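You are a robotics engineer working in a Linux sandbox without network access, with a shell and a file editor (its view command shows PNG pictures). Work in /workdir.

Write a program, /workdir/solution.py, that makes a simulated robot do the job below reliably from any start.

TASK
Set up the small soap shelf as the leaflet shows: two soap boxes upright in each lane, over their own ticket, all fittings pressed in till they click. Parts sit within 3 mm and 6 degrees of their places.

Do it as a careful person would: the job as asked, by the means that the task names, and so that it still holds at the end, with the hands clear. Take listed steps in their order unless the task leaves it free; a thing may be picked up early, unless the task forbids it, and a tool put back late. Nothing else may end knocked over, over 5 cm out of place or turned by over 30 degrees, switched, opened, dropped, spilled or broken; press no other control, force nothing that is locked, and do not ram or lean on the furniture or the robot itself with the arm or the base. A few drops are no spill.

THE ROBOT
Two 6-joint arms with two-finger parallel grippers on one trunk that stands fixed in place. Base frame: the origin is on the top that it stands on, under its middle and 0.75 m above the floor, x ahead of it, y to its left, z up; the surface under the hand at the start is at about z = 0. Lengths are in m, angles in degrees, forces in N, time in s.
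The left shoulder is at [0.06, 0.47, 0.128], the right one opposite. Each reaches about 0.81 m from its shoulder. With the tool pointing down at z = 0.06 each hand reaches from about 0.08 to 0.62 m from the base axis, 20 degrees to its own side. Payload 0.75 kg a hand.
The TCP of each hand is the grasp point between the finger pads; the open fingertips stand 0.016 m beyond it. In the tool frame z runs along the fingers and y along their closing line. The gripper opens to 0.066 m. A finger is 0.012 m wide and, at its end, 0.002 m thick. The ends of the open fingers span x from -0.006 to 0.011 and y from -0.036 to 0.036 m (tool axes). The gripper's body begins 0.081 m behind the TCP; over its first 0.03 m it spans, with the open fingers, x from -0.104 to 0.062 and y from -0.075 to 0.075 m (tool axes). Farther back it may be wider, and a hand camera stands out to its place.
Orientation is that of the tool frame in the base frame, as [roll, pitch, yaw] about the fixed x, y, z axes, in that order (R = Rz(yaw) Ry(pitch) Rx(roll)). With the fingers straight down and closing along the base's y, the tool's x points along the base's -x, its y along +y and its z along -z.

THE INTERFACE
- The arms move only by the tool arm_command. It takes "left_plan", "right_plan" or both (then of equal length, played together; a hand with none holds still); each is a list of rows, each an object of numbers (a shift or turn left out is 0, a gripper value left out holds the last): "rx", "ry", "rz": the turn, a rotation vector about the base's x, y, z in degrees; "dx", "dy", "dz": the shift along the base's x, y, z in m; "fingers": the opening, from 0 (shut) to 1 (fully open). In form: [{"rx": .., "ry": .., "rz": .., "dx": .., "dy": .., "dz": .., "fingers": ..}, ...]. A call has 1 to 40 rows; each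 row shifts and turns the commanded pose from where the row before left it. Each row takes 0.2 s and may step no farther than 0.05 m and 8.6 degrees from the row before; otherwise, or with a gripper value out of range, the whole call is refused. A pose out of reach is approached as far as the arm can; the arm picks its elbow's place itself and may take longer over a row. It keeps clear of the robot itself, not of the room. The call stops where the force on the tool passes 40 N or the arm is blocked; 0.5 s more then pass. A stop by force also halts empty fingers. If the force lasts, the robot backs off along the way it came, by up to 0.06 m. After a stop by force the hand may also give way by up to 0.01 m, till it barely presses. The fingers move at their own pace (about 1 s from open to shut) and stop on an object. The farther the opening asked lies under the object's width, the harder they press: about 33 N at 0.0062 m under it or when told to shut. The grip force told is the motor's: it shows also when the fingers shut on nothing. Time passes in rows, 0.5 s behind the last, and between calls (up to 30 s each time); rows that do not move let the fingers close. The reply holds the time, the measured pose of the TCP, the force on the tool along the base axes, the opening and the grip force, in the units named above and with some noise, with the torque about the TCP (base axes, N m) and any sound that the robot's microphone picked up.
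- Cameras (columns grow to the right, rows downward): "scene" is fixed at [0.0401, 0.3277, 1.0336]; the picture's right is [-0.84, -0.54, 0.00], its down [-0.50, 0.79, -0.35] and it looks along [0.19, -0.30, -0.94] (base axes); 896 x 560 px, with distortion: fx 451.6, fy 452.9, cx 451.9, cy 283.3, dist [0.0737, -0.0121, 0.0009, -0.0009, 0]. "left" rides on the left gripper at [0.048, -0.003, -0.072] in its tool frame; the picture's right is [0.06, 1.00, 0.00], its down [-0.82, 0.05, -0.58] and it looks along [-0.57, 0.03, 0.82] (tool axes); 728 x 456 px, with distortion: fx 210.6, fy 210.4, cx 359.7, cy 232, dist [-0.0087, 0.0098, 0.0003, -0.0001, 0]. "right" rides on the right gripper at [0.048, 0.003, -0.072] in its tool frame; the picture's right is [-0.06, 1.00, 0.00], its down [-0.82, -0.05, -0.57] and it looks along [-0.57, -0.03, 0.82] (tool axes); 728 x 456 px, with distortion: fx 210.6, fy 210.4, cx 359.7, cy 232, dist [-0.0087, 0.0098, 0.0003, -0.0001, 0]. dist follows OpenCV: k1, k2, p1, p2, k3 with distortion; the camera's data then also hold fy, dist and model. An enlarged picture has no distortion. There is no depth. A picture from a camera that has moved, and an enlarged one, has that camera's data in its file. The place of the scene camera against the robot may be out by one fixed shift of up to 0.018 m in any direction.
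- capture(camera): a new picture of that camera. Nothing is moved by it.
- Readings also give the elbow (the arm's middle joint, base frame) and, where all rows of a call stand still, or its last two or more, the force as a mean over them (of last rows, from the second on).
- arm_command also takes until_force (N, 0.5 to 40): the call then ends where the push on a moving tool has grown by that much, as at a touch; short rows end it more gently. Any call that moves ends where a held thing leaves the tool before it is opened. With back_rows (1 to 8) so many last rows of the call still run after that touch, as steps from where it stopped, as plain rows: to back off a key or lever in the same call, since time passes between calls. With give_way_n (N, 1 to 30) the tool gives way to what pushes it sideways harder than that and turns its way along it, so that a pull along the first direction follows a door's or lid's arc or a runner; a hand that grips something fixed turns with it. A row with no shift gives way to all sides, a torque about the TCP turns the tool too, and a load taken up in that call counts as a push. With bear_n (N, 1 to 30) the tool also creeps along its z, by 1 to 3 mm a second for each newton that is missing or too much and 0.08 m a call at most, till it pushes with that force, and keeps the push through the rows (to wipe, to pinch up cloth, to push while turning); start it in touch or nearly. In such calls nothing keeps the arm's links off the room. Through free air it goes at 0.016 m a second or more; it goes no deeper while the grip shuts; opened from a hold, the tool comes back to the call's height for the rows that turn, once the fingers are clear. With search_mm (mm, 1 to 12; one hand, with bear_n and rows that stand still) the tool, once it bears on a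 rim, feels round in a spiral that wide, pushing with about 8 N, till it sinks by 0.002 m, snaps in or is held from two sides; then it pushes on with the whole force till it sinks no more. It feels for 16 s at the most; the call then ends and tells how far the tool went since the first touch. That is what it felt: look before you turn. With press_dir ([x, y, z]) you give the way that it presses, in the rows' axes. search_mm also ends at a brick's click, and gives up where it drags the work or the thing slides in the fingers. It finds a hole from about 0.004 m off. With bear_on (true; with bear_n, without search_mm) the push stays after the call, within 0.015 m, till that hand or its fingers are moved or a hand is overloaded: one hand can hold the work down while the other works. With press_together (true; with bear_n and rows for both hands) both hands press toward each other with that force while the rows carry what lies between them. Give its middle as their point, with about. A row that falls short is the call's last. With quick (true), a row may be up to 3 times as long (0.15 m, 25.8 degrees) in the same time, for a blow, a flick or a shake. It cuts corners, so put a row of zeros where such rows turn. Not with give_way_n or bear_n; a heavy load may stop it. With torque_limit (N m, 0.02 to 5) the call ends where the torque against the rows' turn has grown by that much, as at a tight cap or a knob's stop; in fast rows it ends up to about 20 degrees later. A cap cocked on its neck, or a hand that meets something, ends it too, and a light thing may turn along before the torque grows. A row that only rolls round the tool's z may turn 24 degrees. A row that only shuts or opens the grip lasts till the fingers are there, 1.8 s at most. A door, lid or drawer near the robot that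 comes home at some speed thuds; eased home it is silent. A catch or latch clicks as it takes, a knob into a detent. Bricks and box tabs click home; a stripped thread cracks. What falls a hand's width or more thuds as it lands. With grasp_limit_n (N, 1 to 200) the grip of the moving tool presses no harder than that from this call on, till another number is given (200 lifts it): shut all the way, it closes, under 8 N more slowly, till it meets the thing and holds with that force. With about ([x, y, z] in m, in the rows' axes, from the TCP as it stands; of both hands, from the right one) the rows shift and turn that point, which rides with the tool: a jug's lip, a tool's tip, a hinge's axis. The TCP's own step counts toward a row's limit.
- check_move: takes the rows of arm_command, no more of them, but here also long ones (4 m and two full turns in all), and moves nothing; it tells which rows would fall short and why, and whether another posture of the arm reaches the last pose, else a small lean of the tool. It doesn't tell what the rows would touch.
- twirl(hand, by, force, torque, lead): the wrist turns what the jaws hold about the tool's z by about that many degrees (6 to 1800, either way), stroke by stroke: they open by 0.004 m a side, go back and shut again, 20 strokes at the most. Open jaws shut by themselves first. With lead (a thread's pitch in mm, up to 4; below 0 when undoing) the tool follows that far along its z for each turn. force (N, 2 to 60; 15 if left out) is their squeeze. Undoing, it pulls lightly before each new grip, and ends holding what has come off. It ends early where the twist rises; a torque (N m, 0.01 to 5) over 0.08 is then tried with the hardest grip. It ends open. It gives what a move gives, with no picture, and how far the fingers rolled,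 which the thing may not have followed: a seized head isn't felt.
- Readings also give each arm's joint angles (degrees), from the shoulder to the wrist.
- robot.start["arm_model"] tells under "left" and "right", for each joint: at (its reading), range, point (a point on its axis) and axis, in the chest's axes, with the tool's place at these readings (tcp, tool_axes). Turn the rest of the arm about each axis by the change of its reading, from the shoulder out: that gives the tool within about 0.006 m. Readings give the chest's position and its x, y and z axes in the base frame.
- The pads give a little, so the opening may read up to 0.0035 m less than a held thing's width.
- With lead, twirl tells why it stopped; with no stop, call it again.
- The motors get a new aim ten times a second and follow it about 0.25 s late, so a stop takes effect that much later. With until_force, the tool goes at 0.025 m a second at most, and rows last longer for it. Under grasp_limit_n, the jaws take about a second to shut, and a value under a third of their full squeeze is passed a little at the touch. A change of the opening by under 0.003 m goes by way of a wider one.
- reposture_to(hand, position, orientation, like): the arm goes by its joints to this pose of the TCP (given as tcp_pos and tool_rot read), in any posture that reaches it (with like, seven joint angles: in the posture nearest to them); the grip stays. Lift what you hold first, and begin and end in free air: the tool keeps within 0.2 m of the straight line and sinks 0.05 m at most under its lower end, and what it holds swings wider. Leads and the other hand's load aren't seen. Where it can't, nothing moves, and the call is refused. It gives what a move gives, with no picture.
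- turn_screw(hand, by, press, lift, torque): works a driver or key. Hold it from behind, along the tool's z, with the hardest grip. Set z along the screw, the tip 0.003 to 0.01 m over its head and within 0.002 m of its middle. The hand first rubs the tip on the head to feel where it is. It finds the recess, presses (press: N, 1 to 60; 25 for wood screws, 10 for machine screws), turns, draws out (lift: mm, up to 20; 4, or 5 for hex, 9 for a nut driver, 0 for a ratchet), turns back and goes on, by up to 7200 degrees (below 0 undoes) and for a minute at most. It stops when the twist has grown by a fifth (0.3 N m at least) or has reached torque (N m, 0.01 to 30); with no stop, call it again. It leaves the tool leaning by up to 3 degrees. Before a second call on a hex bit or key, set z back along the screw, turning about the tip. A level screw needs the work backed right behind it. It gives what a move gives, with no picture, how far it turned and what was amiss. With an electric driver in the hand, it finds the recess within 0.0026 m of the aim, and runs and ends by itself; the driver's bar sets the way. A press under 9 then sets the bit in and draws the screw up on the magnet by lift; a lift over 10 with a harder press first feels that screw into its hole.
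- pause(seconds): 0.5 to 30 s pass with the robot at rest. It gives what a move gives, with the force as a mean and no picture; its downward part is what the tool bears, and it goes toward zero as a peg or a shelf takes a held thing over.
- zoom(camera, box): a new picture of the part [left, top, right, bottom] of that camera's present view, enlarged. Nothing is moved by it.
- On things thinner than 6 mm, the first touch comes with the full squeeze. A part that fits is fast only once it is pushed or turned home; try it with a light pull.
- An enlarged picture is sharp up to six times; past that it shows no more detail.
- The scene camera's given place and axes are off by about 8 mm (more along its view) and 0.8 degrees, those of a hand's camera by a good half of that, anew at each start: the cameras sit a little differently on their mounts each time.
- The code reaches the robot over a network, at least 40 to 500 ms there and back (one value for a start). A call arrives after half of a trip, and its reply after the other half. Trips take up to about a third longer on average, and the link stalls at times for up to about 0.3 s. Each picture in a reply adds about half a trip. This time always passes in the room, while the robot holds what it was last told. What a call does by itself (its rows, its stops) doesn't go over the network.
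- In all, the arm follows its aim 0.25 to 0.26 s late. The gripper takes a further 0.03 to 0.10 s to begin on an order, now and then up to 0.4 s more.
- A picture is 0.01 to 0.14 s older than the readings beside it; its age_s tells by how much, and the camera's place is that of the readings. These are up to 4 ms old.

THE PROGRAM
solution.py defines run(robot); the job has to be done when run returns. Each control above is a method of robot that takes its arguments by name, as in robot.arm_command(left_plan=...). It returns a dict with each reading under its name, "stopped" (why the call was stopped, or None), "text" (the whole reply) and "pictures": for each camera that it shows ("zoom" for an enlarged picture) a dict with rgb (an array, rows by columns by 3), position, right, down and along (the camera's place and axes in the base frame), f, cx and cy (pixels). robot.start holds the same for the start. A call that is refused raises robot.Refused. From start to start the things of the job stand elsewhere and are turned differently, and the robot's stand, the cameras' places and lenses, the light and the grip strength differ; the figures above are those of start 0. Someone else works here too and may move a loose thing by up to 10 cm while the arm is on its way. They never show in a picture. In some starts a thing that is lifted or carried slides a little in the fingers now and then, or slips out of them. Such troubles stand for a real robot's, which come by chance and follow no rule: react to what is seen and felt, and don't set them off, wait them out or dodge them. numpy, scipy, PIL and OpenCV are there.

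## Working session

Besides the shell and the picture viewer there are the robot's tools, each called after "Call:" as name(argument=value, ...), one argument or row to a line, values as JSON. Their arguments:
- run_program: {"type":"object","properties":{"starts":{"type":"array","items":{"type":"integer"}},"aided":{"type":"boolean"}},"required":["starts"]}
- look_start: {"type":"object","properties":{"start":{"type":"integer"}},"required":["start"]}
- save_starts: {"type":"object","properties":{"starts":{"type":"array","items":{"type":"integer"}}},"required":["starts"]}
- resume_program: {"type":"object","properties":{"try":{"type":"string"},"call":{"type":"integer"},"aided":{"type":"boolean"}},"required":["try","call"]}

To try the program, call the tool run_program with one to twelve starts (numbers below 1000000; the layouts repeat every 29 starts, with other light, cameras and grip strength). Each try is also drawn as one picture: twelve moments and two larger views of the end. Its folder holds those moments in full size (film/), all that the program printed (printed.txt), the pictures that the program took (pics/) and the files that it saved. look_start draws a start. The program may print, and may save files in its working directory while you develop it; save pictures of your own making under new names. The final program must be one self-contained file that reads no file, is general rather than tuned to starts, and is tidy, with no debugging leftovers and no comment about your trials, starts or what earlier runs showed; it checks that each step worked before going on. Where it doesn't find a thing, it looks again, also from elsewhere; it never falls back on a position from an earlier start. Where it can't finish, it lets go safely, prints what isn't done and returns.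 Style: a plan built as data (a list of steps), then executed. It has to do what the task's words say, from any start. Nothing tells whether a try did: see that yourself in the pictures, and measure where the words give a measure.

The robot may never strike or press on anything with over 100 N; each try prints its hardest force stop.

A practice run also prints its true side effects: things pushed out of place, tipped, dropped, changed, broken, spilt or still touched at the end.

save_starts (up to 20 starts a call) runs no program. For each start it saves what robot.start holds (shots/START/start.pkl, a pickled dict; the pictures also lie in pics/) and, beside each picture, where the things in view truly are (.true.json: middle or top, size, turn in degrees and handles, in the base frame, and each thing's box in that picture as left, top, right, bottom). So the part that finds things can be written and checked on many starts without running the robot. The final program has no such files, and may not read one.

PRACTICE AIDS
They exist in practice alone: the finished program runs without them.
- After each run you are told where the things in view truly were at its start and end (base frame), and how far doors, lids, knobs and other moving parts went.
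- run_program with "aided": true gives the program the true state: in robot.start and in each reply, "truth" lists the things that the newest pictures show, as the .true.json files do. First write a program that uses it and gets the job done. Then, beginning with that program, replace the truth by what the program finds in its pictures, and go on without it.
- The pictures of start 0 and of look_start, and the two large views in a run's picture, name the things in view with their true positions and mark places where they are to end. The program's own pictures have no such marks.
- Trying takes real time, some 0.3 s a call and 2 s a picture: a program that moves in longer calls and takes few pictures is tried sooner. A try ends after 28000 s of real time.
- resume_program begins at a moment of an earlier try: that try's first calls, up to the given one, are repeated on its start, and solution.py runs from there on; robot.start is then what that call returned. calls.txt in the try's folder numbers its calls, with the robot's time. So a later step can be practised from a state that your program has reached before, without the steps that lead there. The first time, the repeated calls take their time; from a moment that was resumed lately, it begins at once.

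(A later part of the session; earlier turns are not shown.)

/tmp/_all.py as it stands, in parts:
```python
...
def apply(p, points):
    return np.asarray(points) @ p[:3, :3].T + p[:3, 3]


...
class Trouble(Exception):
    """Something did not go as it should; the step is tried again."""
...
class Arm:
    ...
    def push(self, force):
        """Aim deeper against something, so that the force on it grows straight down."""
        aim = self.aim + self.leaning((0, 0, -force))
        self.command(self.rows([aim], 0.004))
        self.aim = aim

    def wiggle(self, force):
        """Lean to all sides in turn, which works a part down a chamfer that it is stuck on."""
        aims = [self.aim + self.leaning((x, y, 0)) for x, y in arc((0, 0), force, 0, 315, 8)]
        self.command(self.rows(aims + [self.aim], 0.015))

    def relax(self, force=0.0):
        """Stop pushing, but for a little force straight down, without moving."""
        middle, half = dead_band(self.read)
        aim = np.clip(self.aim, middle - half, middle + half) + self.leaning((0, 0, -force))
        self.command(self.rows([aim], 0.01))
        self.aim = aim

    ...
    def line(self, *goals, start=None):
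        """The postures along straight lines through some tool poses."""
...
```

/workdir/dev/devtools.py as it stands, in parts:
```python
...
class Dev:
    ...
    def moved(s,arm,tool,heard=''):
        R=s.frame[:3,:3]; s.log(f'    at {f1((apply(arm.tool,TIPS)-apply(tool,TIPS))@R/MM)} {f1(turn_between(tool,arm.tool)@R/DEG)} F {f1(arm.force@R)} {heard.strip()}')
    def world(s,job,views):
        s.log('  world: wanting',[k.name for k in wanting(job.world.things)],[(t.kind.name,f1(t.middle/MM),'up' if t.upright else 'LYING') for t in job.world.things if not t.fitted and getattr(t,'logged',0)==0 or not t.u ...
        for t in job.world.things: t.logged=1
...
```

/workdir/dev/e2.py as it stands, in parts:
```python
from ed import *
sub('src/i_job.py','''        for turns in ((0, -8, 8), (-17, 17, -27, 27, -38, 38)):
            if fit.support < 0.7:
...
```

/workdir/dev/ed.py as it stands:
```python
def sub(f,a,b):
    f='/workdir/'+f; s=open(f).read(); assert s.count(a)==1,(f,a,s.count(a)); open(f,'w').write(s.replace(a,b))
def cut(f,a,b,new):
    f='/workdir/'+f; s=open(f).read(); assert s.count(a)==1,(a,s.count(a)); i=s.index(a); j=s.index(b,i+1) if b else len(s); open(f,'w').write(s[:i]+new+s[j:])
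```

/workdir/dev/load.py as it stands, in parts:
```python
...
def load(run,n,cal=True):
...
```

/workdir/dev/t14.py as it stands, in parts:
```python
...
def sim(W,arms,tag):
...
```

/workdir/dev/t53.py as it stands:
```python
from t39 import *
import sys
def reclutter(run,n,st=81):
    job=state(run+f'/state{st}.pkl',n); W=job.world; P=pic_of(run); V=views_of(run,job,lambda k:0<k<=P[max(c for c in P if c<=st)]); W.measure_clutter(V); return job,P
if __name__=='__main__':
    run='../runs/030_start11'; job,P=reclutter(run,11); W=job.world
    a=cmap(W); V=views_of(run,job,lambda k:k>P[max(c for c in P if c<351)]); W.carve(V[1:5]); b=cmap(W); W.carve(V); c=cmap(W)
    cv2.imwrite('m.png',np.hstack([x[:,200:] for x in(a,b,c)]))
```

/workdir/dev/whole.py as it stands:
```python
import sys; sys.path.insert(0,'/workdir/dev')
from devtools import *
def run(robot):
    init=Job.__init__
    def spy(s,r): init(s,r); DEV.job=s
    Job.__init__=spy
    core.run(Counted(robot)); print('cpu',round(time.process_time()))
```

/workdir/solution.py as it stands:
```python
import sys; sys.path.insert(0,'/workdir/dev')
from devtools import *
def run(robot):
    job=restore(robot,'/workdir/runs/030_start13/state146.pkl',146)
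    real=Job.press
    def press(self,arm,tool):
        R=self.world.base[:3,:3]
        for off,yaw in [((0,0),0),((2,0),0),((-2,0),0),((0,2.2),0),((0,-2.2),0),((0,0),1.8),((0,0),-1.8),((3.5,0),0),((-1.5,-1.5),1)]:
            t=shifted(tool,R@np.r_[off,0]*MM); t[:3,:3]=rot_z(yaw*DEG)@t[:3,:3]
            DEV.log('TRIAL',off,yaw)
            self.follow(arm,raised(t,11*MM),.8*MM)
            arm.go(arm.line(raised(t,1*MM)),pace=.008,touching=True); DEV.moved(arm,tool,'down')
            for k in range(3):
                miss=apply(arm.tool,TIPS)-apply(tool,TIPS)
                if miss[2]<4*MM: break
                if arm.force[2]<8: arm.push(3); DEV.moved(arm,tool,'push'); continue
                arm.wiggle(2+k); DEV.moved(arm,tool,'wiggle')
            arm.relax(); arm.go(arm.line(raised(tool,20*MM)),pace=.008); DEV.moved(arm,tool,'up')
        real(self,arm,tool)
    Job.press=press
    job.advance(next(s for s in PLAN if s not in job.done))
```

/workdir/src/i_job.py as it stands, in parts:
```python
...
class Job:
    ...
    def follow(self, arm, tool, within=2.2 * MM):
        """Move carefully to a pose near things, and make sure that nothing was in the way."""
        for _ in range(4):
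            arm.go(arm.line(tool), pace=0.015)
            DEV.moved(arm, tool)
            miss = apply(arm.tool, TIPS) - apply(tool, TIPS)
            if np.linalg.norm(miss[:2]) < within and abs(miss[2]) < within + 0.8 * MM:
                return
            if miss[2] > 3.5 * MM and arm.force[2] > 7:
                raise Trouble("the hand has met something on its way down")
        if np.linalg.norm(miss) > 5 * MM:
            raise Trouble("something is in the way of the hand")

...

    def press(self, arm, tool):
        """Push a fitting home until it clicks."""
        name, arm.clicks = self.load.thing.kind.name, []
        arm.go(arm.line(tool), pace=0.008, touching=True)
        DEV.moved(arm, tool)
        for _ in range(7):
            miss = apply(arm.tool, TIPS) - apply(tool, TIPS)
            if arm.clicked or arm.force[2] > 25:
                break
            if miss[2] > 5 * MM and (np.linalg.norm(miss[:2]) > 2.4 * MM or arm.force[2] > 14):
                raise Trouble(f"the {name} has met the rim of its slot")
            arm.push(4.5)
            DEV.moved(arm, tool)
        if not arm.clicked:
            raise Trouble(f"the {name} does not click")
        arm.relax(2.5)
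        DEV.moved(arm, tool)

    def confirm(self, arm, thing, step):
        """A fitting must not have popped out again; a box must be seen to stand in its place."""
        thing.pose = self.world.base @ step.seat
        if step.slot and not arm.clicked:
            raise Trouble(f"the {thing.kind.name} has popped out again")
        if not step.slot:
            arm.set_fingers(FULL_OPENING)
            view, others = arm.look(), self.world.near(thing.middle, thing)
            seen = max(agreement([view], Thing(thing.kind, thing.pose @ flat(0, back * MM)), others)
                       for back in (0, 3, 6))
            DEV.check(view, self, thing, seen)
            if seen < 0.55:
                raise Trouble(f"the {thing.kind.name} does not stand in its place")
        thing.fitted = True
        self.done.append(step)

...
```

```bash
cd /workdir; cat runs/031_start13/log.txt | cut -c1-150
```

```text
#1 call 146 t=297 the divider at 126, 14 mm on the base right final from [175.1 190.7 23.0] tips (0, 15, 18) slant 30/30
  seen 0.98 272 [0.5 0.7 -0.1 0.3 -0.5 1.5] | true-mine [-1.3 -2.9 0.1] yaw -0.7 tilt 0 vs 0.6
    at [-0.6 -0.6 1.2] [-0.1 0.2 -0.0] F [-1.6 0.0 2.8] 
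    at [0.0 -0.8 -1.0] [0.0 0.2 0.1] F [-3.1 0.1 2.5] 
    at [-0.5 -0.7 0.3] [0.1 0.1 0.3] F [1.1 -0.4 1.1] 
  gripped 1.7 of 3 F 33.5
  held 0.91 107 [0.3 0.7 -0.3 -0.6 -0.2 0.7] open 1.7 | true-mine [0.1 0.8 0.1] yaw -0.6 tilt 0 vs 0.7
  base 0.67 390 [0.0 0.4 -0.4 -0.1 -0.0 0.2]
    at [-0.5 0.3 0.7] [0.2 0.1 0.1] F [-1.1 0.9 2.9] 
    at [-0.1 -0.0 0.2] [-0.1 -0.1 -0.1] F [0.6 -1.4 2.1] 
TRIAL (0, 0) 0
    at [0.1 -0.1 -0.0] [-0.1 -0.2 -0.1] F [-0.4 -0.5 0.8] 
    at [-1.3 0.5 5.7] [0.1 -0.0 -0.1] F [1.9 -3.9 10.4] down
    at [-0.5 0.4 4.8] [0.5 -0.1 0.4] F [3.9 -5.3 11.1] wiggle
    >> call 163 arm_command  : snap
    at [1.2 0.3 0.1] [0.2 -0.3 -0.0] F [2.3 -1.7 4.2] wiggle
    >> call 165 arm_command  : pop
    at [-0.9 1.6 19.6] [0.0 -0.2 -0.2] F [0.7 0.4 -4.6] up
TRIAL (2, 0) 0
    at [-0.8 -0.4 -0.2] [0.3 0.4 0.2] F [-4.5 2.7 -2.2] 
    at [-0.7 0.7 1.4] [0.3 0.6 -0.4] F [-1.6 0.9 -2.4] 
    at [-0.9 0.5 1.1] [0.3 0.7 -0.0] F [-4.9 2.4 -0.7] 
    at [-0.5 -0.3 -0.0] [0.2 0.6 0.0] F [-3.9 1.7 -1.3] 
    at [1.5 -0.3 1.5] [0.2 0.3 0.3] F [-2.6 1.1 2.3] down
    at [0.8 -1.0 18.5] [-0.3 -0.4 0.3] F [-0.0 -0.6 -3.3] up
TRIAL (-2, 0) 0
    at [0.8 -0.6 0.3] [0.2 -0.0 0.1] F [-1.2 -0.5 1.8] 
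    at [0.5 0.1 -0.8] [-0.0 -0.1 0.1] F [1.4 -2.2 -0.3] 
    at [-2.9 0.8 6.5] [0.3 0.4 -0.3] F [-0.1 -1.9 11.6] down
    at [0.7 4.6 5.3] [0.8 0.0 -0.2] F [2.0 1.6 3.8] wiggle
    at [0.7 2.2 2.8] [-0.0 0.2 -0.5] F [0.6 0.7 5.8] push
    at [-0.5 0.0 17.8] [-0.1 0.1 -0.1] F [0.2 0.4 -2.7] up
TRIAL (0, 2.2) 0
    at [0.5 -0.2 1.0] [0.2 0.0 -0.1] F [-0.6 -0.2 1.8] 
    at [0.3 3.1 2.8] [0.5 -0.1 -0.0] F [0.7 -0.6 5.2] down
    at [-1.6 1.6 18.9] [-0.1 -0.2 -0.0] F [0.8 1.2 -3.1] up
TRIAL (0, -2.2) 0
    at [1.4 -0.9 -0.1] [0.0 0.2 -0.1] F [-5.2 3.4 -1.7] 
    at [-0.3 -0.8 -0.1] [0.2 0.7 0.3] F [-4.5 2.7 -0.8] 
    at [-0.2 -0.9 -0.1] [0.2 0.7 0.3] F [-4.8 3.5 -0.4] 
    at [-0.2 -0.2 0.0] [0.5 1.2 -0.4] F [-4.9 3.5 -1.2] 
    at [-1.7 -1.0 6.8] [0.7 0.4 0.6] F [7.9 -4.2 7.3] down
    at [-0.7 -0.9 5.5] [0.3 0.3 0.4] F [7.7 -1.0 9.0] push
    at [-0.2 -1.7 0.5] [-0.2 0.2 -0.5] F [2.0 0.2 2.6] wiggle
    at [-0.5 1.5 21.2] [0.2 -0.0 -0.1] F [0.0 0.1 -2.4] up
TRIAL (0, 0) 1.8
    at [0.5 -0.0 1.2] [0.3 0.6 -0.0] F [-4.7 3.6 -0.1] 
    at [-0.3 0.8 4.1] [0.5 0.6 1.8] F [4.1 -3.6 6.9] down
    at [-0.3 0.8 4.0] [0.4 0.7 1.7] F [1.2 -0.6 10.5] push
    at [-0.3 1.3 18.9] [0.2 -0.0 0.1] F [0.6 1.0 -3.5] up
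TRIAL (0, 0) -1.8
    at [-1.1 0.4 1.4] [0.1 0.3 0.1] F [2.8 -1.4 0.0] 
    at [-1.1 0.7 1.5] [0.1 0.4 -0.1] F [1.4 -0.3 1.6] 
    at [-1.3 0.8 1.6] [0.3 0.3 0.1] F [2.7 -1.1 1.0] 
    at [0.0 -0.6 -0.5] [-0.1 -0.2 -0.0] F [3.9 -2.3 -0.5] 
    at [0.5 -0.3 3.7] [0.3 -0.1 -1.5] F [1.5 -1.4 6.4] down
    at [0.5 -0.3 17.6] [-0.1 -0.5 0.0] F [-0.1 0.3 -3.4] up
TRIAL (3.5, 0) 0
    at [0.1 -0.7 0.5] [-0.0 0.1 0.1] F [-5.3 2.2 -1.7] 
    at [1.1 0.7 4.2] [0.4 0.8 -0.1] F [-3.2 0.0 4.6] down
    at [1.3 -2.6 0.8] [0.0 0.8 -0.0] F [-5.6 1.5 5.4] push
    at [1.7 1.5 18.9] [0.1 -0.2 0.1] F [-1.0 1.2 -3.2] up
TRIAL (-1.5, -1.5) 1
    at [-0.2 -0.3 2.0] [0.0 0.2 -0.2] F [-0.7 0.0 1.9] 
    at [-0.6 -0.8 1.1] [0.0 0.2 -0.2] F [-0.7 0.4 2.2] 
    at [0.0 -0.5 -1.3] [-0.0 -0.2 0.1] F [0.9 -1.3 1.5] 
    at [-0.4 0.2 4.3] [0.3 -0.0 1.1] F [1.4 -0.8 7.0] down
    at [0.5 -0.6 1.5] [-0.1 0.2 0.5] F [0.4 1.2 7.5] push
    at [-0.4 -1.1 20.5] [0.0 -0.1 0.1] F [-0.0 -0.3 -4.0] up
    at [0.7 2.7 1.8] [0.2 0.1 -0.1] F [-0.9 -1.1 7.4] 
    at [0.7 2.6 1.7] [-0.0 0.4 -0.4] F [-2.3 2.4 14.2] 
    at [0.7 0.9 1.6] [-0.6 1.0 -1.2] F [-2.4 6.5 17.1] 
    at [0.7 0.1 1.5] [-1.2 1.7 -1.5] F [-3.0 6.4 25.3] 
```

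```bash
cd /workdir/dev; cat > e3.py <<'EOF'
from ed import *
cut('src/i_job.py','''    def press(self, arm, tool):''','''    def confirm(''','''    def press(self, arm, tool):
        """Push a fitting home until it clicks."""
        name, arm.clicks = self.load.thing.kind.name, []
        sideways = min(55 / self.load.grip.tips[2], 3)          # more would turn it in the fingers
        wiggles = [0.7 * sideways, sideways]
        arm.go(arm.line(tool), pace=0.008, touching=True)
        DEV.moved(arm, tool)
        for _ in range(9):
            miss = apply(arm.tool, TIPS) - apply(tool, TIPS)
            if arm.clicked or arm.force[2] > 25:
                break
            if miss[2] < 4.5 * MM or arm.force[2] < 9:
                arm.push(4.5)
            elif wiggles and miss[2] < 8.5 * MM:
                arm.wiggle(wiggles.pop(0))
                DEV.log("    wiggle")
            elif miss[2] > 5 * MM:
                raise Trouble(f"the {name} has met the rim of its slot")
            else:
                arm.push(4.5)
            DEV.moved(arm, tool)
        if not arm.clicked:
            raise Trouble(f"the {name} does not click")
        arm.relax(2.5)
        DEV.moved(arm, tool)

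''')
cut('src/i_job.py','''            if miss[2] < 4.5 * MM or arm.force[2] < 9:''','''            DEV.moved(arm, tool)
        if not arm.clicked''','''            stuck = miss[2] > 4.5 * MM and arm.force[2] > 9
            if stuck and wiggles and miss[2] < 8.5 * MM:
                arm.wiggle(wiggles.pop(0))
                DEV.log("    wiggle")
            elif miss[2] > 5 * MM and (arm.force[2] > 14 or np.linalg.norm(miss[:2]) > 3 * MM):
                raise Trouble(f"the {name} has met the rim of its slot")
            else:
                arm.push(4.5)
''')
EOF
python3 e3.py; sed -n '/def press/,/def confirm/p' ../src/i_job.py; cat /tmp/firsts | head -30; cat > t58.py <<'EOF'
from t53 import *
from t14 import sim
for x in sys.argv[1:]:
    run=os.path.dirname(x); n=int(run.split('start')[1]); st=int(x.split('state')[-1][:-4])
    job,P=reclutter(run,n,st); sim(job.world,job.arms,x+f' {len(job.world.clutter)}')
EOF
```

```text
    def press(self, arm, tool):
        """Push a fitting home until it clicks."""
        name, arm.clicks = self.load.thing.kind.name, []
        sideways = min(55 / self.load.grip.tips[2], 3)          # more would turn it in the fingers
        wiggles = [0.7 * sideways, sideways]
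        arm.go(arm.line(tool), pace=0.008, touching=True)
        DEV.moved(arm, tool)
        for _ in range(9):
            miss = apply(arm.tool, TIPS) - apply(tool, TIPS)
            if arm.clicked or arm.force[2] > 25:
                break
            stuck = miss[2] > 4.5 * MM and arm.force[2] > 9
            if stuck and wiggles and miss[2] < 8.5 * MM:
                arm.wiggle(wiggles.pop(0))
                DEV.log("    wiggle")
            elif miss[2] > 5 * MM and (arm.force[2] > 14 or np.linalg.norm(miss[:2]) > 3 * MM):
                raise Trouble(f"the {name} has met the rim of its slot")
            else:
                arm.push(4.5)
            DEV.moved(arm, tool)
        if not arm.clicked:
            raise Trouble(f"the {name} does not click")
        arm.relax(2.5)
        DEV.moved(arm, tool)

    def confirm(self, arm, thing, step):
../runs/017_start0/state81.pkl ../runs/017_start1/state81.pkl ../runs/017_start2/state81.pkl ../runs/017_start4/state81.pkl ../runs/018_start3/state81.pkl ../runs/018_start5/state81.pkl ../runs/018_start6/state81.pkl ../runs/018_start7/state81.pkl ../runs/019_start16/state81.pkl ../runs/019_start17/state81.pkl ../runs/019_start8/state81.pkl ../runs/019_start9/state81.pkl
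```

```bash
cd /workdir/dev; L=($(cat /tmp/firsts) ../runs/030_start1{0,1,2,3}/state81.pkl); (timeout 570 python3 t58.py ${L[@]:0:8} > /tmp/a.txt 2>&1 &); timeout 570 python3 t58.py ${L[@]:8:8} > /tmp/b.txt 2>&1; sleep 5; cat /tmp/a.txt /tmp/b.txt | cut -c1-700
```

```text
../runs/017_start0/state81.pkl 31188 32s ['divider:l0/0 RELAY[301.9 220.0][180.0 60.0] 1s', 'front fence:l0/0 RELAY[587.1 308.2][180.0 60.0] 2s', 'back stop:l40/50 RELAY[163.1 340.8][500.0 340.0] 2s', 'back stop:l30/30 RELAY[112.4 295.9][140.0 -60.0] 3s']
../runs/017_start1/state81.pkl 63435 41s ['divider:l20/20 RELAY[268.1 541.4][180.0 -60.0] 4s', 'lavender box:r0/0 RELAY[133.0 -177.1][180.0 -20.0] 4s', 'back stop:l15/15 RELAY[641.8 422.3][140.0 -60.0] 2s']
../runs/017_start2/state81.pkl 64263 28s ['back stop:l5/5 RELAY[550.3 319.1][180.0 300.0] 3s']
../runs/017_start4/state81.pkl 54138 47s ['EARLY orange ticket:r30/30 RELAY[526.4 -47.8][140.0 -300.0]', 'divider:l5/5 RELAY[406.0 323.6][140.0 100.0] 2s', 'front fence:l31/30 RELAY[610.8 303.0][300.0 -140.0] 3s', 'lavender box:r10/10 RELAY[397.4 -332.9][140.0 100.0] 4s', 'lavender box:r0/0 RELAY[267.5 -354.5][140.0 -60.0] 2s', 'olive box:r0/0 RELAY[195.5 -188.8][140.0 -60.0] 4s', 'back stop:l5/5 RELAY[495.0 297.6][140.0 -60.0] 2s', 'olive ticket:r5/5 RELAY[500.6 -217.3][140.0 60.0] 3s']
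../runs/018_start3/state81.pkl 62894 60s ['EARLY olive ticket:r30/30 RELAY[505.0 -2.5][140.0 140.0]', 'divider:l10/10 RELAY[405.6 545.3][180.0 -100.0] 2s', 'lavender box:r0/0 RELAY[405.3 -162.6][140.0 60.0] 5s', 'lavender box:r20/20 RELAY[593.5 -252.5][180.0 -20.0] 8s', 'olive box:r0/0 RELAY[405.3 -352.1][140.0 -60.0] 4s', 'back stop:l17/15 RELAY[590.2 313.7][180.0 20.0] 9s']
../runs/018_start5/state81.pkl 62437 70s ['divider:l15/15 RELAY[231.5 480.3][180.0 20.0] 3s', 'lavender box:r0/0 RELAY[295.8 -380.7][180.0 20.0] 5s', 'lavender box:r5/5 RELAY[352.4 -292.5][180.0 -20.0] 3s', 'back stop:l5/5 RELAY[410.0 481.5][140.0 60.0] 2s', 'lavender ticket:l20/20 RELAY[505.6 22.1][140.0 -60.0] 8s', 'olive ticket:r0/0 RELAY[478.2 -185.7][140.0 -60.0] 21s']
../runs/018_start6/state81.pkl 66397 45s ['EARLY olive ticket:r30/30 RELAY[517.6 -38.0][140.0 60.0]', 'divider:l0/0 RELAY[220.5 233.0][140.0 -60.0] 2s', 'lavender box:r0/0 RELAY[452.3 -195.5][140.0 -60.0] 4s', 'lavender box:r5/5 RELAY[186.1 -335.7][140.0 -60.0] 2s', 'olive box:r5/5 RELAY[186.0 -175.6][140.0 -60.0] 4s', 'back stop:l30/30 RELAY[617.0 313.6][140.0 -60.0] 3s']
../runs/018_start7/state81.pkl 48897 39s ['divider:l0/0 RELAY[235.1 196.8][300.0 20.0] 1s', 'back stop:l5/5 RELAY[346.5 190.2][340.0 -20.0] 2s', 'olive ticket:l0/0 RELAY[414.4 85.4][180.0 300.0] 4s']
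../runs/019_start16/state81.pkl 67780 57s ['divider:l10/10 RELAY[292.8 503.4][140.0 -20.0] 3s', 'lavender box:r0/0 RELAY[507.6 -286.0][180.0 -20.0] 3s', 'back stop:l5/5 RELAY[423.8 448.1][140.0 -60.0] 2s', 'lavender ticket:l15/15 RELAY[497.8 22.3][180.0 300.0] 22s']
../runs/019_start17/state81.pkl 72990 75s ['divider:l0/0 RELAY[246.5 225.4][140.0 60.0] 2s', 'lavender box:r5/5 RELAY[114.3 -223.8][140.0 60.0] 5s', 'lavender box:r0/0 RELAY[322.5 -159.6][180.0 -20.0] 2s', 'olive box:r0/0 RELAY[483.7 -164.4][180.0 20.0] 3s', 'back stop:l10/10 RELAY[571.8 308.0][260.0 300.0] 31s', 'back stop:l15/15 RELAY[662.5 381.0][220.0 60.0] 4s']
../runs/019_start8/state81.pkl 31923 33s ['divider:l5/5 RELAY[461.2 349.2][140.0 -20.0] 2s', 'divider:l5/5 RELAY[232.9 424.5][140.0 -20.0] 2s', 'front fence:l30/30 RELAY[384.7 547.5][220.0 -20.0] 1s', 'back stop:l5/5 RELAY[541.0 318.4][140.0 60.0] 3s', 'back stop:l30/30 RELAY[644.0 391.3][140.0 -180.0] 1s']
../runs/019_start9/state81.pkl 108133 50s ['lavender box:r5/5 RELAY[123.2 -250.0][260.0 -20.0] 3s', 'olive box:r10/10 RELAY[271.6 -250.6][140.0 100.0] 4s', 'lavender box:r0/0 RELAY[346.8 -146.9][140.0 -60.0] 2s', 'olive box:r20/20 RELAY[497.5 -59.2][140.0 140.0] 2s', 'back stop:l19/10 RELAY[699.2 456.1][180.0 260.0] 5s']
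../runs/030_start10/state81.pkl 30717 25s ['divider:l5/5 RELAY[565.5 277.2][140.0 -20.0] 2s', 'back stop:l10/10 RELAY[588.3 394.4][140.0 -60.0] 2s']
../runs/030_start11/state81.pkl 64208 51s ['divider:l10/10 RELAY[229.6 253.7][140.0 60.0] 2s', 'lavender box:r22/15 RELAY[510.6 -370.7][180.0 100.0] 11s', 'back stop:l5/5 RELAY[219.7 477.3][180.0 60.0] 5s']
../runs/030_start12/state81.pkl 62789 51s ['lavender box:r0/0 RELAY[320.3 -160.4][140.0 60.0] 2s', 'olive box:r5/5 RELAY[319.5 -373.2][140.0 60.0] 3s', 'olive ticket:l15/15 RELAY[486.5 32.2][180.0 300.0] 19s']
../runs/030_start13/state81.pkl 55514 59s ['lavender box:r0/0 RELAY[457.3 -309.6][180.0 20.0] 3s', 'olive box:r20/23 10s', 'back stop:l10/10 RELAY[599.7 257.9][260.0 300.0] 10s', 'back stop:l20/20 RELAY[652.0 275.2][180.0 20.0] 3s', 'orange ticket:l0/0 RELAY[521.2 275.1][140.0 -60.0] 3s']
```

```bash
cd /workdir; cp dev/whole.py solution.py; rm -rf /tmp/src_032; cp -r src /tmp/src_032
```

```text
(no output)
```

Call:
run_program(
  starts=[11,12,14,15],
  aided=true,
)

```text
start 11: the program ran to its end; ended at 1374 s after 717 calls; force stops 0; side effects: none; picture: runs/032_start11/film.png
truly, at the start (base frame, m): slotted shelf base middle [0.378, 0.05, 0.011], turned -90.0 degrees; lavender soap box middle [0.506, -0.371, 0.026], turned 176.0 degrees; lavender soap box middle [0.294, -0.18, 0.026], turned 110.0 degrees; olive soap box middle [0.4, -0.285, 0.026], turned -80.0 degrees; olive soap box middle [0.499, -0.166, 0.026], turned 67.0 degrees; orange soap box middle [0.167, -0.2, 0.026], turned -106.0 degrees; orange soap box middle [0.204, -0.059, 0.026], turned -101.0 degrees; lane divider middle [0.229, 0.254, 0.023], turned -95.0 degrees; lane divider middle [0.329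, 0.297, 0.023], turned -83.0 degrees; lane divider middle [0.272, 0.399, 0.023], turned -114.0 degrees; lane divider middle [0.209, 0.166, 0.023], turned 87.0 degrees; front fence middle [0.666, 0.497, 0.014], turned 56.0 degrees; back stop middle [0.334, 0.533, 0.028], turned -23.0 degrees; lavender price ticket middle [0.464, 0.263, 0.016], turned 44.0 degrees; front fence middle [0.453, 0.341, 0.014], turned 70.0 degrees; back stop middle [0.22, 0.475, 0.028], turned 44.0 degrees
truly, at the end (base frame, m): slotted shelf base middle [0.378, 0.05, 0.011], turned -90.0 degrees; lavender soap box middle [0.393, 0.133, 0.047], turned -90.0 degrees; lavender soap box middle [0.359, 0.132, 0.047], turned 89.0 degrees; olive soap box middle [0.361, 0.049, 0.047], turned 90.0 degrees; olive soap box middle [0.392, 0.051, 0.047], turned -90.0 degrees; orange soap box middle [0.36, -0.034, 0.047], turned -90.0 degrees; orange soap box middle [0.393, -0.034, 0.047], turned 90.0 degrees; lane divider middle [0.392, -0.076, 0.037], turned 90.0 degrees; lane divider middle [0.392, 0.008, 0.037], turned 90.0 degrees; lane divider middle [0.392, 0.176, 0.037], turned -90.0 degrees; lane divider middle [0.392, 0.092, 0.037], turned 90.0 degrees; front fence middle [0.342, -0.034, 0.028], turned -89.0 degrees; back stop middle [0.422, 0.05, 0.042], turned -90.0 degrees; lavender price ticket middle [0.313, 0.134, 0.029], turned -90.0 degrees; front fence middle [0.342, 0.05, 0.028], turned -90.0 degrees; back stop middle [0.422, -0.034, 0.042], turned -90.0 degrees
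At the divider at 42, 14 mm on the base: the divider has popped out again.
At the olive box at 0, -18.6 mm on the base: the olive box has slid in the fingers.
At the lavender box at -84, 13.5 mm on the base: the lavender box sits askew between the fingers.
At the olive box at 0, 13.5 mm on the base: stopped in row 9 (right hand): the held thing left the tool.
At the back stop at 84, 44.4 mm on the base: the back stop has slid in the fingers.
At the flag at 134, -65 mm on the base: the flag has slid in the fingers.
At the flag at 134, -65 mm on the base: the flag does not click.
At the flag at 134, -65 mm on the base: the flag has met the rim of its slot.
At the flag at 134, -65 mm on the base: the flag does not click.
At the flag at 134, -65 mm on the base: the flag is not where it was.
At the flag at 134, -65 mm on the base: no flag can be brought to its place.
At the flag at 134, -65 mm on the base: no flag can be brought to its place.
At the flag at 134, -65 mm on the base: no flag can be brought to its place.
At the flag at 134, -65 mm on the base: no flag can be brought to its place.
At the flag at 134, -65 mm on the base: no flag can be brought to its place.
Giving up: the flag at 134, -65 mm on the base could not be placed.
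Not done: the flag at 134, -65 mm on the base.
19 of 20 parts are in place.
cpu 172

start 12: the program ran to its end; ended at 953 s after 550 calls; force stops 0; side effects: none; picture: runs/032_start12/film.png
truly, at the start (base frame, m): slotted shelf base middle [0.355, 0.09, 0.011], turned -95.0 degrees; lavender soap box middle [0.171, -0.037, 0.026], turned -72.0 degrees; lavender soap box middle [0.321, -0.157, 0.026], turned -70.0 degrees; olive soap box middle [0.319, -0.369, 0.026], turned 128.0 degrees; olive soap box middle [0.233, -0.173, 0.026], turned -97.0 degrees; orange soap box middle [0.431, -0.26, 0.026], turned 60.0 degrees; orange soap box middle [0.439, -0.177, 0.026], turned 6.0 degrees; lane divider middle [0.391, 0.323, 0.023], turned 111.0 degrees; lane divider middle [0.232, 0.284, 0.023], turned 98.0 degrees; lane divider middle [0.241, 0.395, 0.023], turned -35.0 degrees; front fence middle [0.569, 0.499, 0.014], turned 72.0 degrees; back stop middle [0.513, 0.384, 0.028], turned 170.0 degrees; lavender price ticket middle [0.491, 0.109, 0.016], turned -69.0 degrees; front fence middle [0.498, 0.52, 0.014], turned -167.0 degrees; back stop middle [0.491, 0.313, 0.028], turned -18.0 degrees; olive price ticket middle [0.487, 0.036, 0.016], turned 102.0 degrees
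truly, at the end (base frame, m): slotted shelf base middle [0.354, 0.091, 0.011], turned -95.0 degrees; lavender soap box middle [0.344, 0.174, 0.047], turned -95.0 degrees; lavender soap box middle [0.376, 0.172, 0.047], turned -95.0 degrees; olive soap box middle [0.368, 0.089, 0.047], turned -95.0 degrees; olive soap box middle [0.337, 0.094, 0.047], turned 85.0 degrees; orange soap box middle [0.328, 0.009, 0.047], turned 85.0 degrees; orange soap box middle [0.362, 0.004, 0.047], turned -95.0 degrees; lane divider middle [0.357, -0.036, 0.037], turned -95.0 degrees; lane divider middle [0.365, 0.047, 0.037], turned 85.0 degrees; lane divider middle [0.38, 0.215, 0.037], turned -95.0 degrees; lane divider middle [0.372, 0.131, 0.037], turned 85.0 degrees; front fence middle [0.319, 0.094, 0.028], turned -95.0 degrees; back stop middle [0.399, 0.087, 0.042], turned -95.0 degrees; lavender price ticket middle [0.297, 0.18, 0.03], turned -95.0 degrees; front fence middle [0.326, 0.177, 0.028], turned -95.0 degrees; back stop middle [0.391, 0.003, 0.042], turned -95.0 degrees
At the lavender box at -84, 13.5 mm on the base: the lavender box has slid in the fingers.
At the lavender box at -84, 13.5 mm on the base: the lavender box has slid in the fingers.
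20 of 20 parts are in place.
cpu 117

start 14: the program ran to its end; ended at 1038 s after 539 calls; force stops 0; side effects: none; picture: runs/032_start14/film.png
truly, at the start (base frame, m): slotted shelf base middle [0.378, 0.0, 0.011], turned -90.0 degrees; lavender soap box middle [0.479, -0.325, 0.026], turned -12.0 degrees; lavender soap box middle [0.435, -0.242, 0.026], turned 9.0 degrees; olive soap box middle [0.218, -0.453, 0.026], turned 155.0 degrees; olive soap box middle [0.256, -0.299, 0.026], turned -19.0 degrees; orange soap box middle [0.324, -0.398, 0.026], turned -134.0 degrees; orange soap box middle [0.203, -0.187, 0.026], turned -138.0 degrees; lane divider middle [0.201, 0.263, 0.023], turned -131.0 degrees; lane divider middle [0.499, 0.518, 0.023], turned 125.0 degrees; lane divider middle [0.365, 0.263, 0.023], turned -96.0 degrees; lane divider middle [0.225, 0.375, 0.023], turned 78.0 degrees; front fence middle [0.634, 0.271, 0.014], turned 75.0 degrees; back stop middle [0.487, 0.225, 0.028], turned -170.0 degrees; lavender price ticket middle [0.369, 0.343, 0.016], turned -151.0 degrees; front fence middle [0.331, 0.432, 0.014], turned 86.0 degrees; back stop middle [0.211, 0.146, 0.028], turned -152.0 degrees
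truly, at the end (base frame, m): slotted shelf base middle [0.378, 0.0, 0.011], turned -90.0 degrees; lavender soap box middle [0.392, 0.084, 0.047], turned 90.0 degrees; lavender soap box middle [0.36, 0.084, 0.047], turned -90.0 degrees; olive soap box middle [0.393, -0.002, 0.047], turned 90.0 degrees; olive soap box middle [0.359, 0.0, 0.047], turned 90.0 degrees; orange soap box middle [0.392, -0.085, 0.047], turned 90.0 degrees; orange soap box middle [0.361, -0.084, 0.047], turned -90.0 degrees; lane divider middle [0.392, 0.126, 0.037], turned -90.0 degrees; lane divider middle [0.392, -0.042, 0.037], turned 90.0 degrees; lane divider middle [0.392, -0.126, 0.037], turned 90.0 degrees; lane divider middle [0.392, 0.042, 0.037], turned 90.0 degrees; front fence middle [0.342, -0.084, 0.028], turned 90.0 degrees; back stop middle [0.422, 0.0, 0.042], turned -90.0 degrees; lavender price ticket middle [0.313, 0.084, 0.029], turned -90.0 degrees; front fence middle [0.342, 0.084, 0.028], turned 90.0 degrees; back stop middle [0.422, 0.084, 0.042], turned -90.0 degrees
20 of 20 parts are in place.
cpu 93

start 15: the program ran to its end; ended at 925 s after 521 calls; force stops 0; side effects: none; picture: runs/032_start15/film.png
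truly, at the start (base frame, m): slotted shelf base middle [0.278, 0.0, 0.011], turned -90.0 degrees; lavender soap box middle [0.108, -0.067, 0.026], turned 129.0 degrees; lavender soap box middle [0.134, -0.206, 0.026], turned -10.0 degrees; olive soap box middle [0.336, -0.291, 0.026], turned -8.0 degrees; olive soap box middle [0.23, -0.366, 0.026], turned 88.0 degrees; orange soap box middle [0.498, -0.389, 0.026], turned -96.0 degrees; orange soap box middle [0.426, -0.294, 0.026], turned -55.0 degrees; lane divider middle [0.42, 0.344, 0.023], turned 88.0 degrees; lane divider middle [0.418, 0.176, 0.023], turned -171.0 degrees; lane divider middle [0.258, 0.529, 0.023], turned -50.0 degrees; lane divider middle [0.25, 0.411, 0.023], turned 58.0 degrees; front fence middle [0.029, 0.315, 0.014], turned 53.0 degrees; back stop middle [0.289, 0.313, 0.028], turned -18.0 degrees; lavender price ticket middle [0.12, 0.044, 0.016], turned -63.0 degrees; front fence middle [0.165, 0.221, 0.014], turned -8.0 degrees; back stop middle [0.54, 0.395, 0.028], turned -171.0 degrees
truly, at the end (base frame, m): slotted shelf base middle [0.278, 0.0, 0.011], turned -90.0 degrees; lavender soap box middle [0.261, 0.082, 0.047], turned 90.0 degrees; lavender soap box middle [0.293, 0.083, 0.047], turned -90.0 degrees; olive soap box middle [0.259, 0.0, 0.047], turned 90.0 degrees; olive soap box middle [0.292, -0.001, 0.047], turned 90.0 degrees; orange soap box middle [0.26, -0.083, 0.047], turned -90.0 degrees; orange soap box middle [0.292, -0.084, 0.047], turned 90.0 degrees; lane divider middle [0.292, 0.042, 0.037], turned 90.0 degrees; lane divider middle [0.292, -0.042, 0.037], turned -90.0 degrees; lane divider middle [0.292, -0.126, 0.037], turned 90.0 degrees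; lane divider middle [0.292, 0.126, 0.037], turned 90.0 degrees; front fence middle [0.242, -0.084, 0.028], turned -90.0 degrees; back stop middle [0.323, 0.0, 0.042], turned -90.0 degrees; lavender price ticket middle [0.213, 0.084, 0.03], turned -90.0 degrees; front fence middle [0.242, 0.0, 0.028], turned -90.0 degrees; back stop middle [0.323, 0.084, 0.042], turned -90.0 degrees
At the back stop at 0, 44.4 mm on the base: the back stop has slid in the fingers.
Not done: the divider at 126, 14 mm on the base.
19 of 20 parts are in place.
cpu 93
```

```bash
cd /workdir; n=$(grep -n 'the flag at' runs/032_start11/log.txt | head -1 | cut -d: -f1); tail -n +$n runs/032_start11/log.txt | cut -c1-170; grep inspect runs/032_start15/log.txt | awk '{printf "%s ", $NF}'; echo; grep -B22 -A28 'popped' runs/032_start11/log.txt | cut -c1-170
```

```text
#26 call 594 t=1122 the flag at 134, -65 mm on the base right final from [594.6 -230.1 51.9] tips (0, 0, 50) slant 20/20
  seen 1.00 122 [-1.0 1.1 -0.0 0.2 -0.1 -2.0] | no truth
    at [-0.0 -1.3 -1.8] [-0.4 -0.1 0.1] F [-0.8 3.0 2.3] 
    at [0.5 -0.0 -0.4] [-0.0 -0.2 -0.4] F [-0.8 1.9 2.9] 
    at [-1.2 -0.6 -1.3] [0.2 0.0 0.1] F [-0.4 1.7 2.4] 
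  gripped 4.8 of 6 F 31.9
  held 0.83 53 [1.1 0.0 -8.9 0.3 -0.6 -0.6] open 4.8 | no truth
  TROUBLE at call 604: the flag has slid in the fingers; open 4.8 tips [317.1 -81.1 116.5]
  held 0.88 56 [0.4 -0.0 0.0 -0.0 -0.2 -0.0] open 4.8 | no truth
  base 0.87 550 [0.8 -1.2 -0.2 -0.2 0.0 0.0]
    at [0.2 -0.5 1.6] [0.3 0.8 0.0] F [-8.2 4.4 0.7] 
    at [-0.0 -2.0 -1.5] [-0.1 -0.5 0.0] F [6.5 -3.2 -0.2] 
    at [-2.0 0.1 2.0] [-0.0 -0.2 0.0] F [7.7 -4.5 -1.8] 
    at [-0.5 1.7 0.9] [-0.1 -0.3 -0.2] F [-1.0 0.7 1.7] 
    at [1.8 0.5 -2.0] [-0.5 -0.8 -0.1] F [-1.4 1.4 1.2] 
    at [0.2 0.1 3.4] [0.3 -0.2 0.0] F [-7.6 3.2 14.1] 
    at [-1.7 -0.8 2.7] [0.4 0.5 0.0] F [-1.4 2.7 11.5] 
    at [-2.2 -1.4 2.4] [0.0 0.8 -0.1] F [-2.3 2.7 17.3] 
    at [-6.3 -1.9 0.7] [-0.2 2.0 -0.2] F [-10.3 7.0 22.3] 
    at [-9.0 -3.5 -0.3] [-0.5 2.8 -0.2] F [-4.3 4.8 20.4] 
    at [-10.9 -4.5 -2.3] [-0.8 3.5 -0.2] F [-6.9 7.1 23.4] 
    at [-9.1 -5.2 -12.0] [-1.8 2.8 -0.6] F [-8.5 9.3 20.5] 
    at [-10.0 -4.1 -12.7] [-1.7 3.1 -0.7] F [-10.6 11.5 22.2] 
    at [-11.7 -4.8 -14.7] [-2.1 3.8 -1.1] F [-7.5 10.2 22.9] 
    at [-12.5 -5.0 -15.3] [-2.3 4.1 -1.1] F [-10.8 13.2 27.2] 
  TROUBLE at call 622: the flag does not click; open 6.1 tips [309.8 -70.0 55.3]
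  held 0.31 20 [0.3 0.9 -0.0 0.7 -0.6 1.0] open 4.8 | no truth
  base 0.85 552 [0.7 -0.5 -0.3 -0.1 -0.1 0.1]
    at [-0.1 -0.2 -0.2] [0.1 0.0 0.4] F [-0.2 0.8 2.2] 
    at [-0.4 -0.2 -0.9] [-0.1 0.1 -0.2] F [-1.0 1.8 2.3] 
    at [-0.5 2.1 7.4] [0.4 0.7 -0.2] F [6.7 -0.0 17.8] 
    wiggle
    at [0.5 3.1 6.8] [0.9 0.9 -0.2] F [5.7 -1.5 12.6] 
    wiggle
    at [1.0 3.6 6.4] [1.0 0.8 -0.1] F [3.7 1.5 14.6] 
  TROUBLE at call 631: the flag has met the rim of its slot; open 4.8 tips [319.4 -86.5 76.9]
  held 0.31 21 [0.5 0.7 -0.2 0.9 -0.9 -1.2] open 4.8 | no truth
  base 0.77 480 [0.6 -1.2 -0.2 -0.2 0.0 0.0]
    at [1.5 -1.3 -3.6] [-0.4 -0.3 -0.2] F [-3.2 3.1 2.2] 
    at [-0.5 1.0 2.0] [0.1 -0.1 0.0] F [8.2 -4.1 -2.3] 
    at [-0.8 -0.3 2.2] [0.3 0.1 -0.1] F [-2.2 1.0 2.3] 
    at [-0.0 0.1 0.5] [0.1 -0.1 -0.0] F [-0.0 -0.6 1.1] 
    at [-1.5 1.2 0.8] [-0.0 0.1 0.2] F [-1.4 1.1 2.0] 
    at [-2.4 -1.2 -5.5] [-0.7 0.2 -0.1] F [-1.5 0.7 1.8] 
    at [-3.2 -4.6 -11.1] [-1.8 0.5 -0.2] F [-4.7 1.9 9.2] 
    at [-3.1 -4.4 -11.3] [-2.1 0.8 -0.4] F [3.0 -1.1 11.4] 
    at [-4.7 -4.9 -12.6] [-2.6 1.4 -0.4] F [-4.6 3.5 16.3] 
    at [-7.5 -6.2 -14.5] [-2.8 2.3 -0.4] F [-1.6 4.0 16.2] 
    at [-9.8 -7.4 -16.3] [-3.1 2.9 -0.6] F [-10.9 7.4 21.0] 
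    at [-12.6 -8.6 -19.0] [-3.5 3.7 -0.5] F [-10.3 9.0 19.3] 
    at [-14.8 -10.4 -22.6] [-3.9 4.4 -0.6] F [-13.0 8.4 21.3] 
    at [-9.5 -18.0 -41.3] [-6.1 1.9 -1.0] F [-1.1 2.9 9.9] 
  TROUBLE at call 649: the flag does not click; open 5.1 tips [296.8 -72.3 29.5]
  held 0.43 28 [0.2 -0.3 -0.0 -1.5 -0.4 -0.9] open 4.8 | no truth
    at [-0.3 -1.0 2.5] [0.0 0.2 -0.2] F [-1.2 1.0 2.2] 
    at [-0.1 -1.5 0.6] [-0.1 0.1 -0.1] F [-0.7 1.2 2.1] 
    at [-0.6 -0.2 -0.8] [-0.1 0.2 -0.2] F [-1.2 1.2 1.8] 
    at [-0.6 0.2 -2.9] [-0.1 0.2 -0.2] F [-1.2 0.4 1.9] 
    at [-0.8 0.5 -3.8] [-0.2 0.1 -0.2] F [-0.5 0.7 1.6] 
    at [-0.5 0.2 -4.6] [-0.3 0.0 -0.2] F [0.8 -0.3 1.5] 
    at [-0.7 0.5 -4.8] [-0.2 0.1 -0.2] F [0.0 0.9 -0.4] released
#27 call 661 t=1236 the flag at 134, -65 mm on the base right final from [300.0 -340.0 51.9] tips (0, 0, 36) slant 0/0
  seen 0.25 33 [-11.8 8.0 0.0 -0.3 -0.1 2.8] | no truth
  TROUBLE at call 663: the flag is not where it was; open 65.3 tips [300.3 -340.9 120.5]
  world: wanting [] [('flag', '[299.8 -300.9 6.6]', 'LYING')]
  TROUBLE at call 673: no flag can be brought to its place; open 65.3 tips [255.9 -387.1 136.4]
  world: wanting [] [('flag', '[299.8 -300.9 6.6]', 'LYING')]
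  TROUBLE at call 684: no flag can be brought to its place; open 65.3 tips [346.9 -271.4 205.3]
  world: wanting [] [('flag', '[299.8 -300.9 6.6]', 'LYING')]
  TROUBLE at call 694: no flag can be brought to its place; open 65.3 tips [364.5 -425.6 175.1]
  world: wanting [] [('flag', '[299.8 -300.9 6.6]', 'LYING')]
  TROUBLE at call 704: no flag can be brought to its place; open 65.3 tips [462.2 -359.8 141.4]
  world: wanting [] [('flag', '[299.8 -300.9 6.6]', 'LYING')]
  TROUBLE at call 714: no flag can be brought to its place; open 65.3 tips [227.4 -262.8 197.4]
0.45 0.56 0.49 0.36 0.98 0.97 0.99 0.99 0.95 0.99 0.91 0.95 0.99 0.98 0.94 0.96 0.9 0.81 0.95 0.89 
    at [-0.2 1.5 5.9] [0.3 -0.1 0.2] F [-0.7 0.5 13.5] 
    at [-0.2 1.5 5.9] [0.3 -0.1 0.1] F [1.7 2.9 10.6] 
    at [-0.7 1.2 6.0] [0.2 0.0 0.1] F [3.9 3.2 0.6] released
#3 call 115 t=250 the divider at 42, 14 mm on the base left final from [330.4 299.0 23.0] tips (0, 0, 18) slant 10/10
  seen 0.99 204 [-0.2 1.0 -0.1 -0.1 -0.1 -0.6] | true-mine [-0.8 -1.0 0.1] yaw 0.4 tilt 0 vs 0.1
    at [-0.3 1.0 0.0] [-0.0 0.2 -0.3] F [0.2 -0.1 1.1] 
    at [-0.1 0.8 0.6] [0.3 -0.1 0.2] F [0.8 0.7 1.6] 
    at [-0.7 -0.0 1.2] [0.3 0.1 0.2] F [0.0 1.4 2.4] 
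  gripped 1.9 of 3 F 32.0
  held 0.85 112 [-0.1 -0.4 -0.2 -0.1 -0.1 0.5] open 1.9 | true-mine [0.6 -0.3 1.7] yaw -0.3 tilt 1 vs 0.8
  base 0.71 515 [-0.2 0.1 -0.9 0.0 0.1 -0.0]
    at [-0.2 -1.3 1.4] [-0.5 0.6 0.3] F [1.9 2.0 2.6] 
    at [-1.1 0.5 -2.4] [-0.4 0.4 -0.2] F [1.5 0.3 1.1] 
    at [-0.3 -1.1 -1.1] [-0.2 0.7 -0.3] F [-7.1 -4.3 -2.5] 
    at [1.2 1.3 0.2] [0.2 -0.2 0.1] F [2.0 1.6 1.3] 
    at [-0.9 -0.0 -1.4] [-0.2 0.3 0.2] F [2.1 1.8 1.2] 
    at [-0.3 0.3 1.9] [0.0 -0.1 0.0] F [0.7 1.2 0.8] 
    >> call 132 arm_command  : snap
    at [-0.7 0.8 -0.2] [-0.3 -0.3 0.3] F [-0.7 -0.3 7.5] 
    at [-0.7 0.8 -0.2] [-0.3 -0.3 0.3] F [0.8 2.4 2.9] 
    >> call 134 arm_command  : pop
    at [-1.0 0.3 0.5] [-0.6 -0.3 0.3] F [2.9 1.0 -0.2] released
  TROUBLE at call 135: the divider has popped out again; open 21.8 tips [394.6 8.5 80.1]
  world: wanting [] []
#4 call 145 t=302 the divider at 42, 14 mm on the base left final from [395.0 9.2 37.0] tips (0, 0, 18) slant 15/15
  seen 0.99 225 [-0.3 -0.4 -0.1 -0.2 0.0 0.1] | true-mine [0.3 0.3 1.1] yaw -0.1 tilt 0 vs 0.2
    at [0.9 0.9 -0.1] [-0.0 -0.4 0.1] F [3.3 0.5 1.8] 
    at [0.7 0.0 0.4] [0.1 -0.2 0.2] F [2.0 1.5 1.7] 
    at [0.6 -0.1 0.4] [0.1 -0.2 0.1] F [2.2 0.6 1.8] 
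  gripped 1.9 of 3 F 32.1
  held 0.96 134 [0.2 0.3 -0.1 0.9 -0.7 0.5] open 1.9 | true-mine [0.7 -0.0 1.9] yaw -0.5 tilt 1 vs 1.2
  base 0.67 501 [-0.0 -0.2 -0.8 -0.0 0.0 -0.0]
    at [-0.5 0.1 -1.0] [0.1 -0.1 0.5] F [-1.8 -0.2 1.4] 
    at [-0.3 -0.1 0.8] [0.1 -0.2 0.2] F [2.6 0.9 1.9] 
    >> call 158 arm_command  : snap
    at [-0.1 0.8 0.2] [0.2 0.0 0.0] F [-4.4 -3.1 2.5] 
    at [-0.5 0.3 -0.4] [-0.1 0.2 0.1] F [-7.0 -3.8 4.6] 
    at [-0.5 0.2 -0.4] [-0.2 0.3 -0.3] F [1.4 -0.0 -0.1] released
#5 call 161 t=328 the divider at 126, 14 mm on the base left RELAY to [140.0 60.0 0.0] from [229.3 254.8 23.0] tips (0, 0, 18) slant 10/10
  seen 0.99 204 [-0.1 -1.2 -0.1 -0.0 -0.3 0.3] | true-mine [-0.1 -0.2 0.1] yaw -0.5 tilt 0 vs 0.3
    at [0.4 0.3 -1.1] [0.1 -0.1 -0.0] F [0.4 0.5 2.4] 
    at [0.8 0.3 0.7] [0.0 -0.2 0.1] F [1.5 1.4 2.3] 
    at [0.2 -0.8 -0.2] [0.1 -0.1 0.3] F [0.6 -0.1 1.9] 
  gripped 1.9 of 3 F 32.3
  held 0.95 123 [-0.2 -0.2 0.2 -0.9 -0.1 0.4] open 1.9 | true-mine [0.7 -0.9 1.3] yaw 0.1 tilt 0 vs 0.9
    at [0.1 0.9 0.7] [0.0 -0.2 0.2] F [2.4 -0.2 2.1] 
    at [-0.3 1.4 0.1] [0.3 0.1 -0.2] F [1.8 0.4 1.1] 
    at [1.2 -0.3 -0.2] [-0.1 -0.2 -0.1] F [1.6 0.8 1.3] 
    at [1.0 -0.4 -0.5] [-0.1 -0.2 -0.1] F [-0.9 -0.8 5.5] 
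    at [1.1 -0.4 -0.5] [-0.1 -0.1 -0.1] F [-4.8 -0.9 4.1] 
    at [0.7 -0.7 0.1] [-0.3 0.2 -0.1] F [-1.6 0.5 -1.9] released
```

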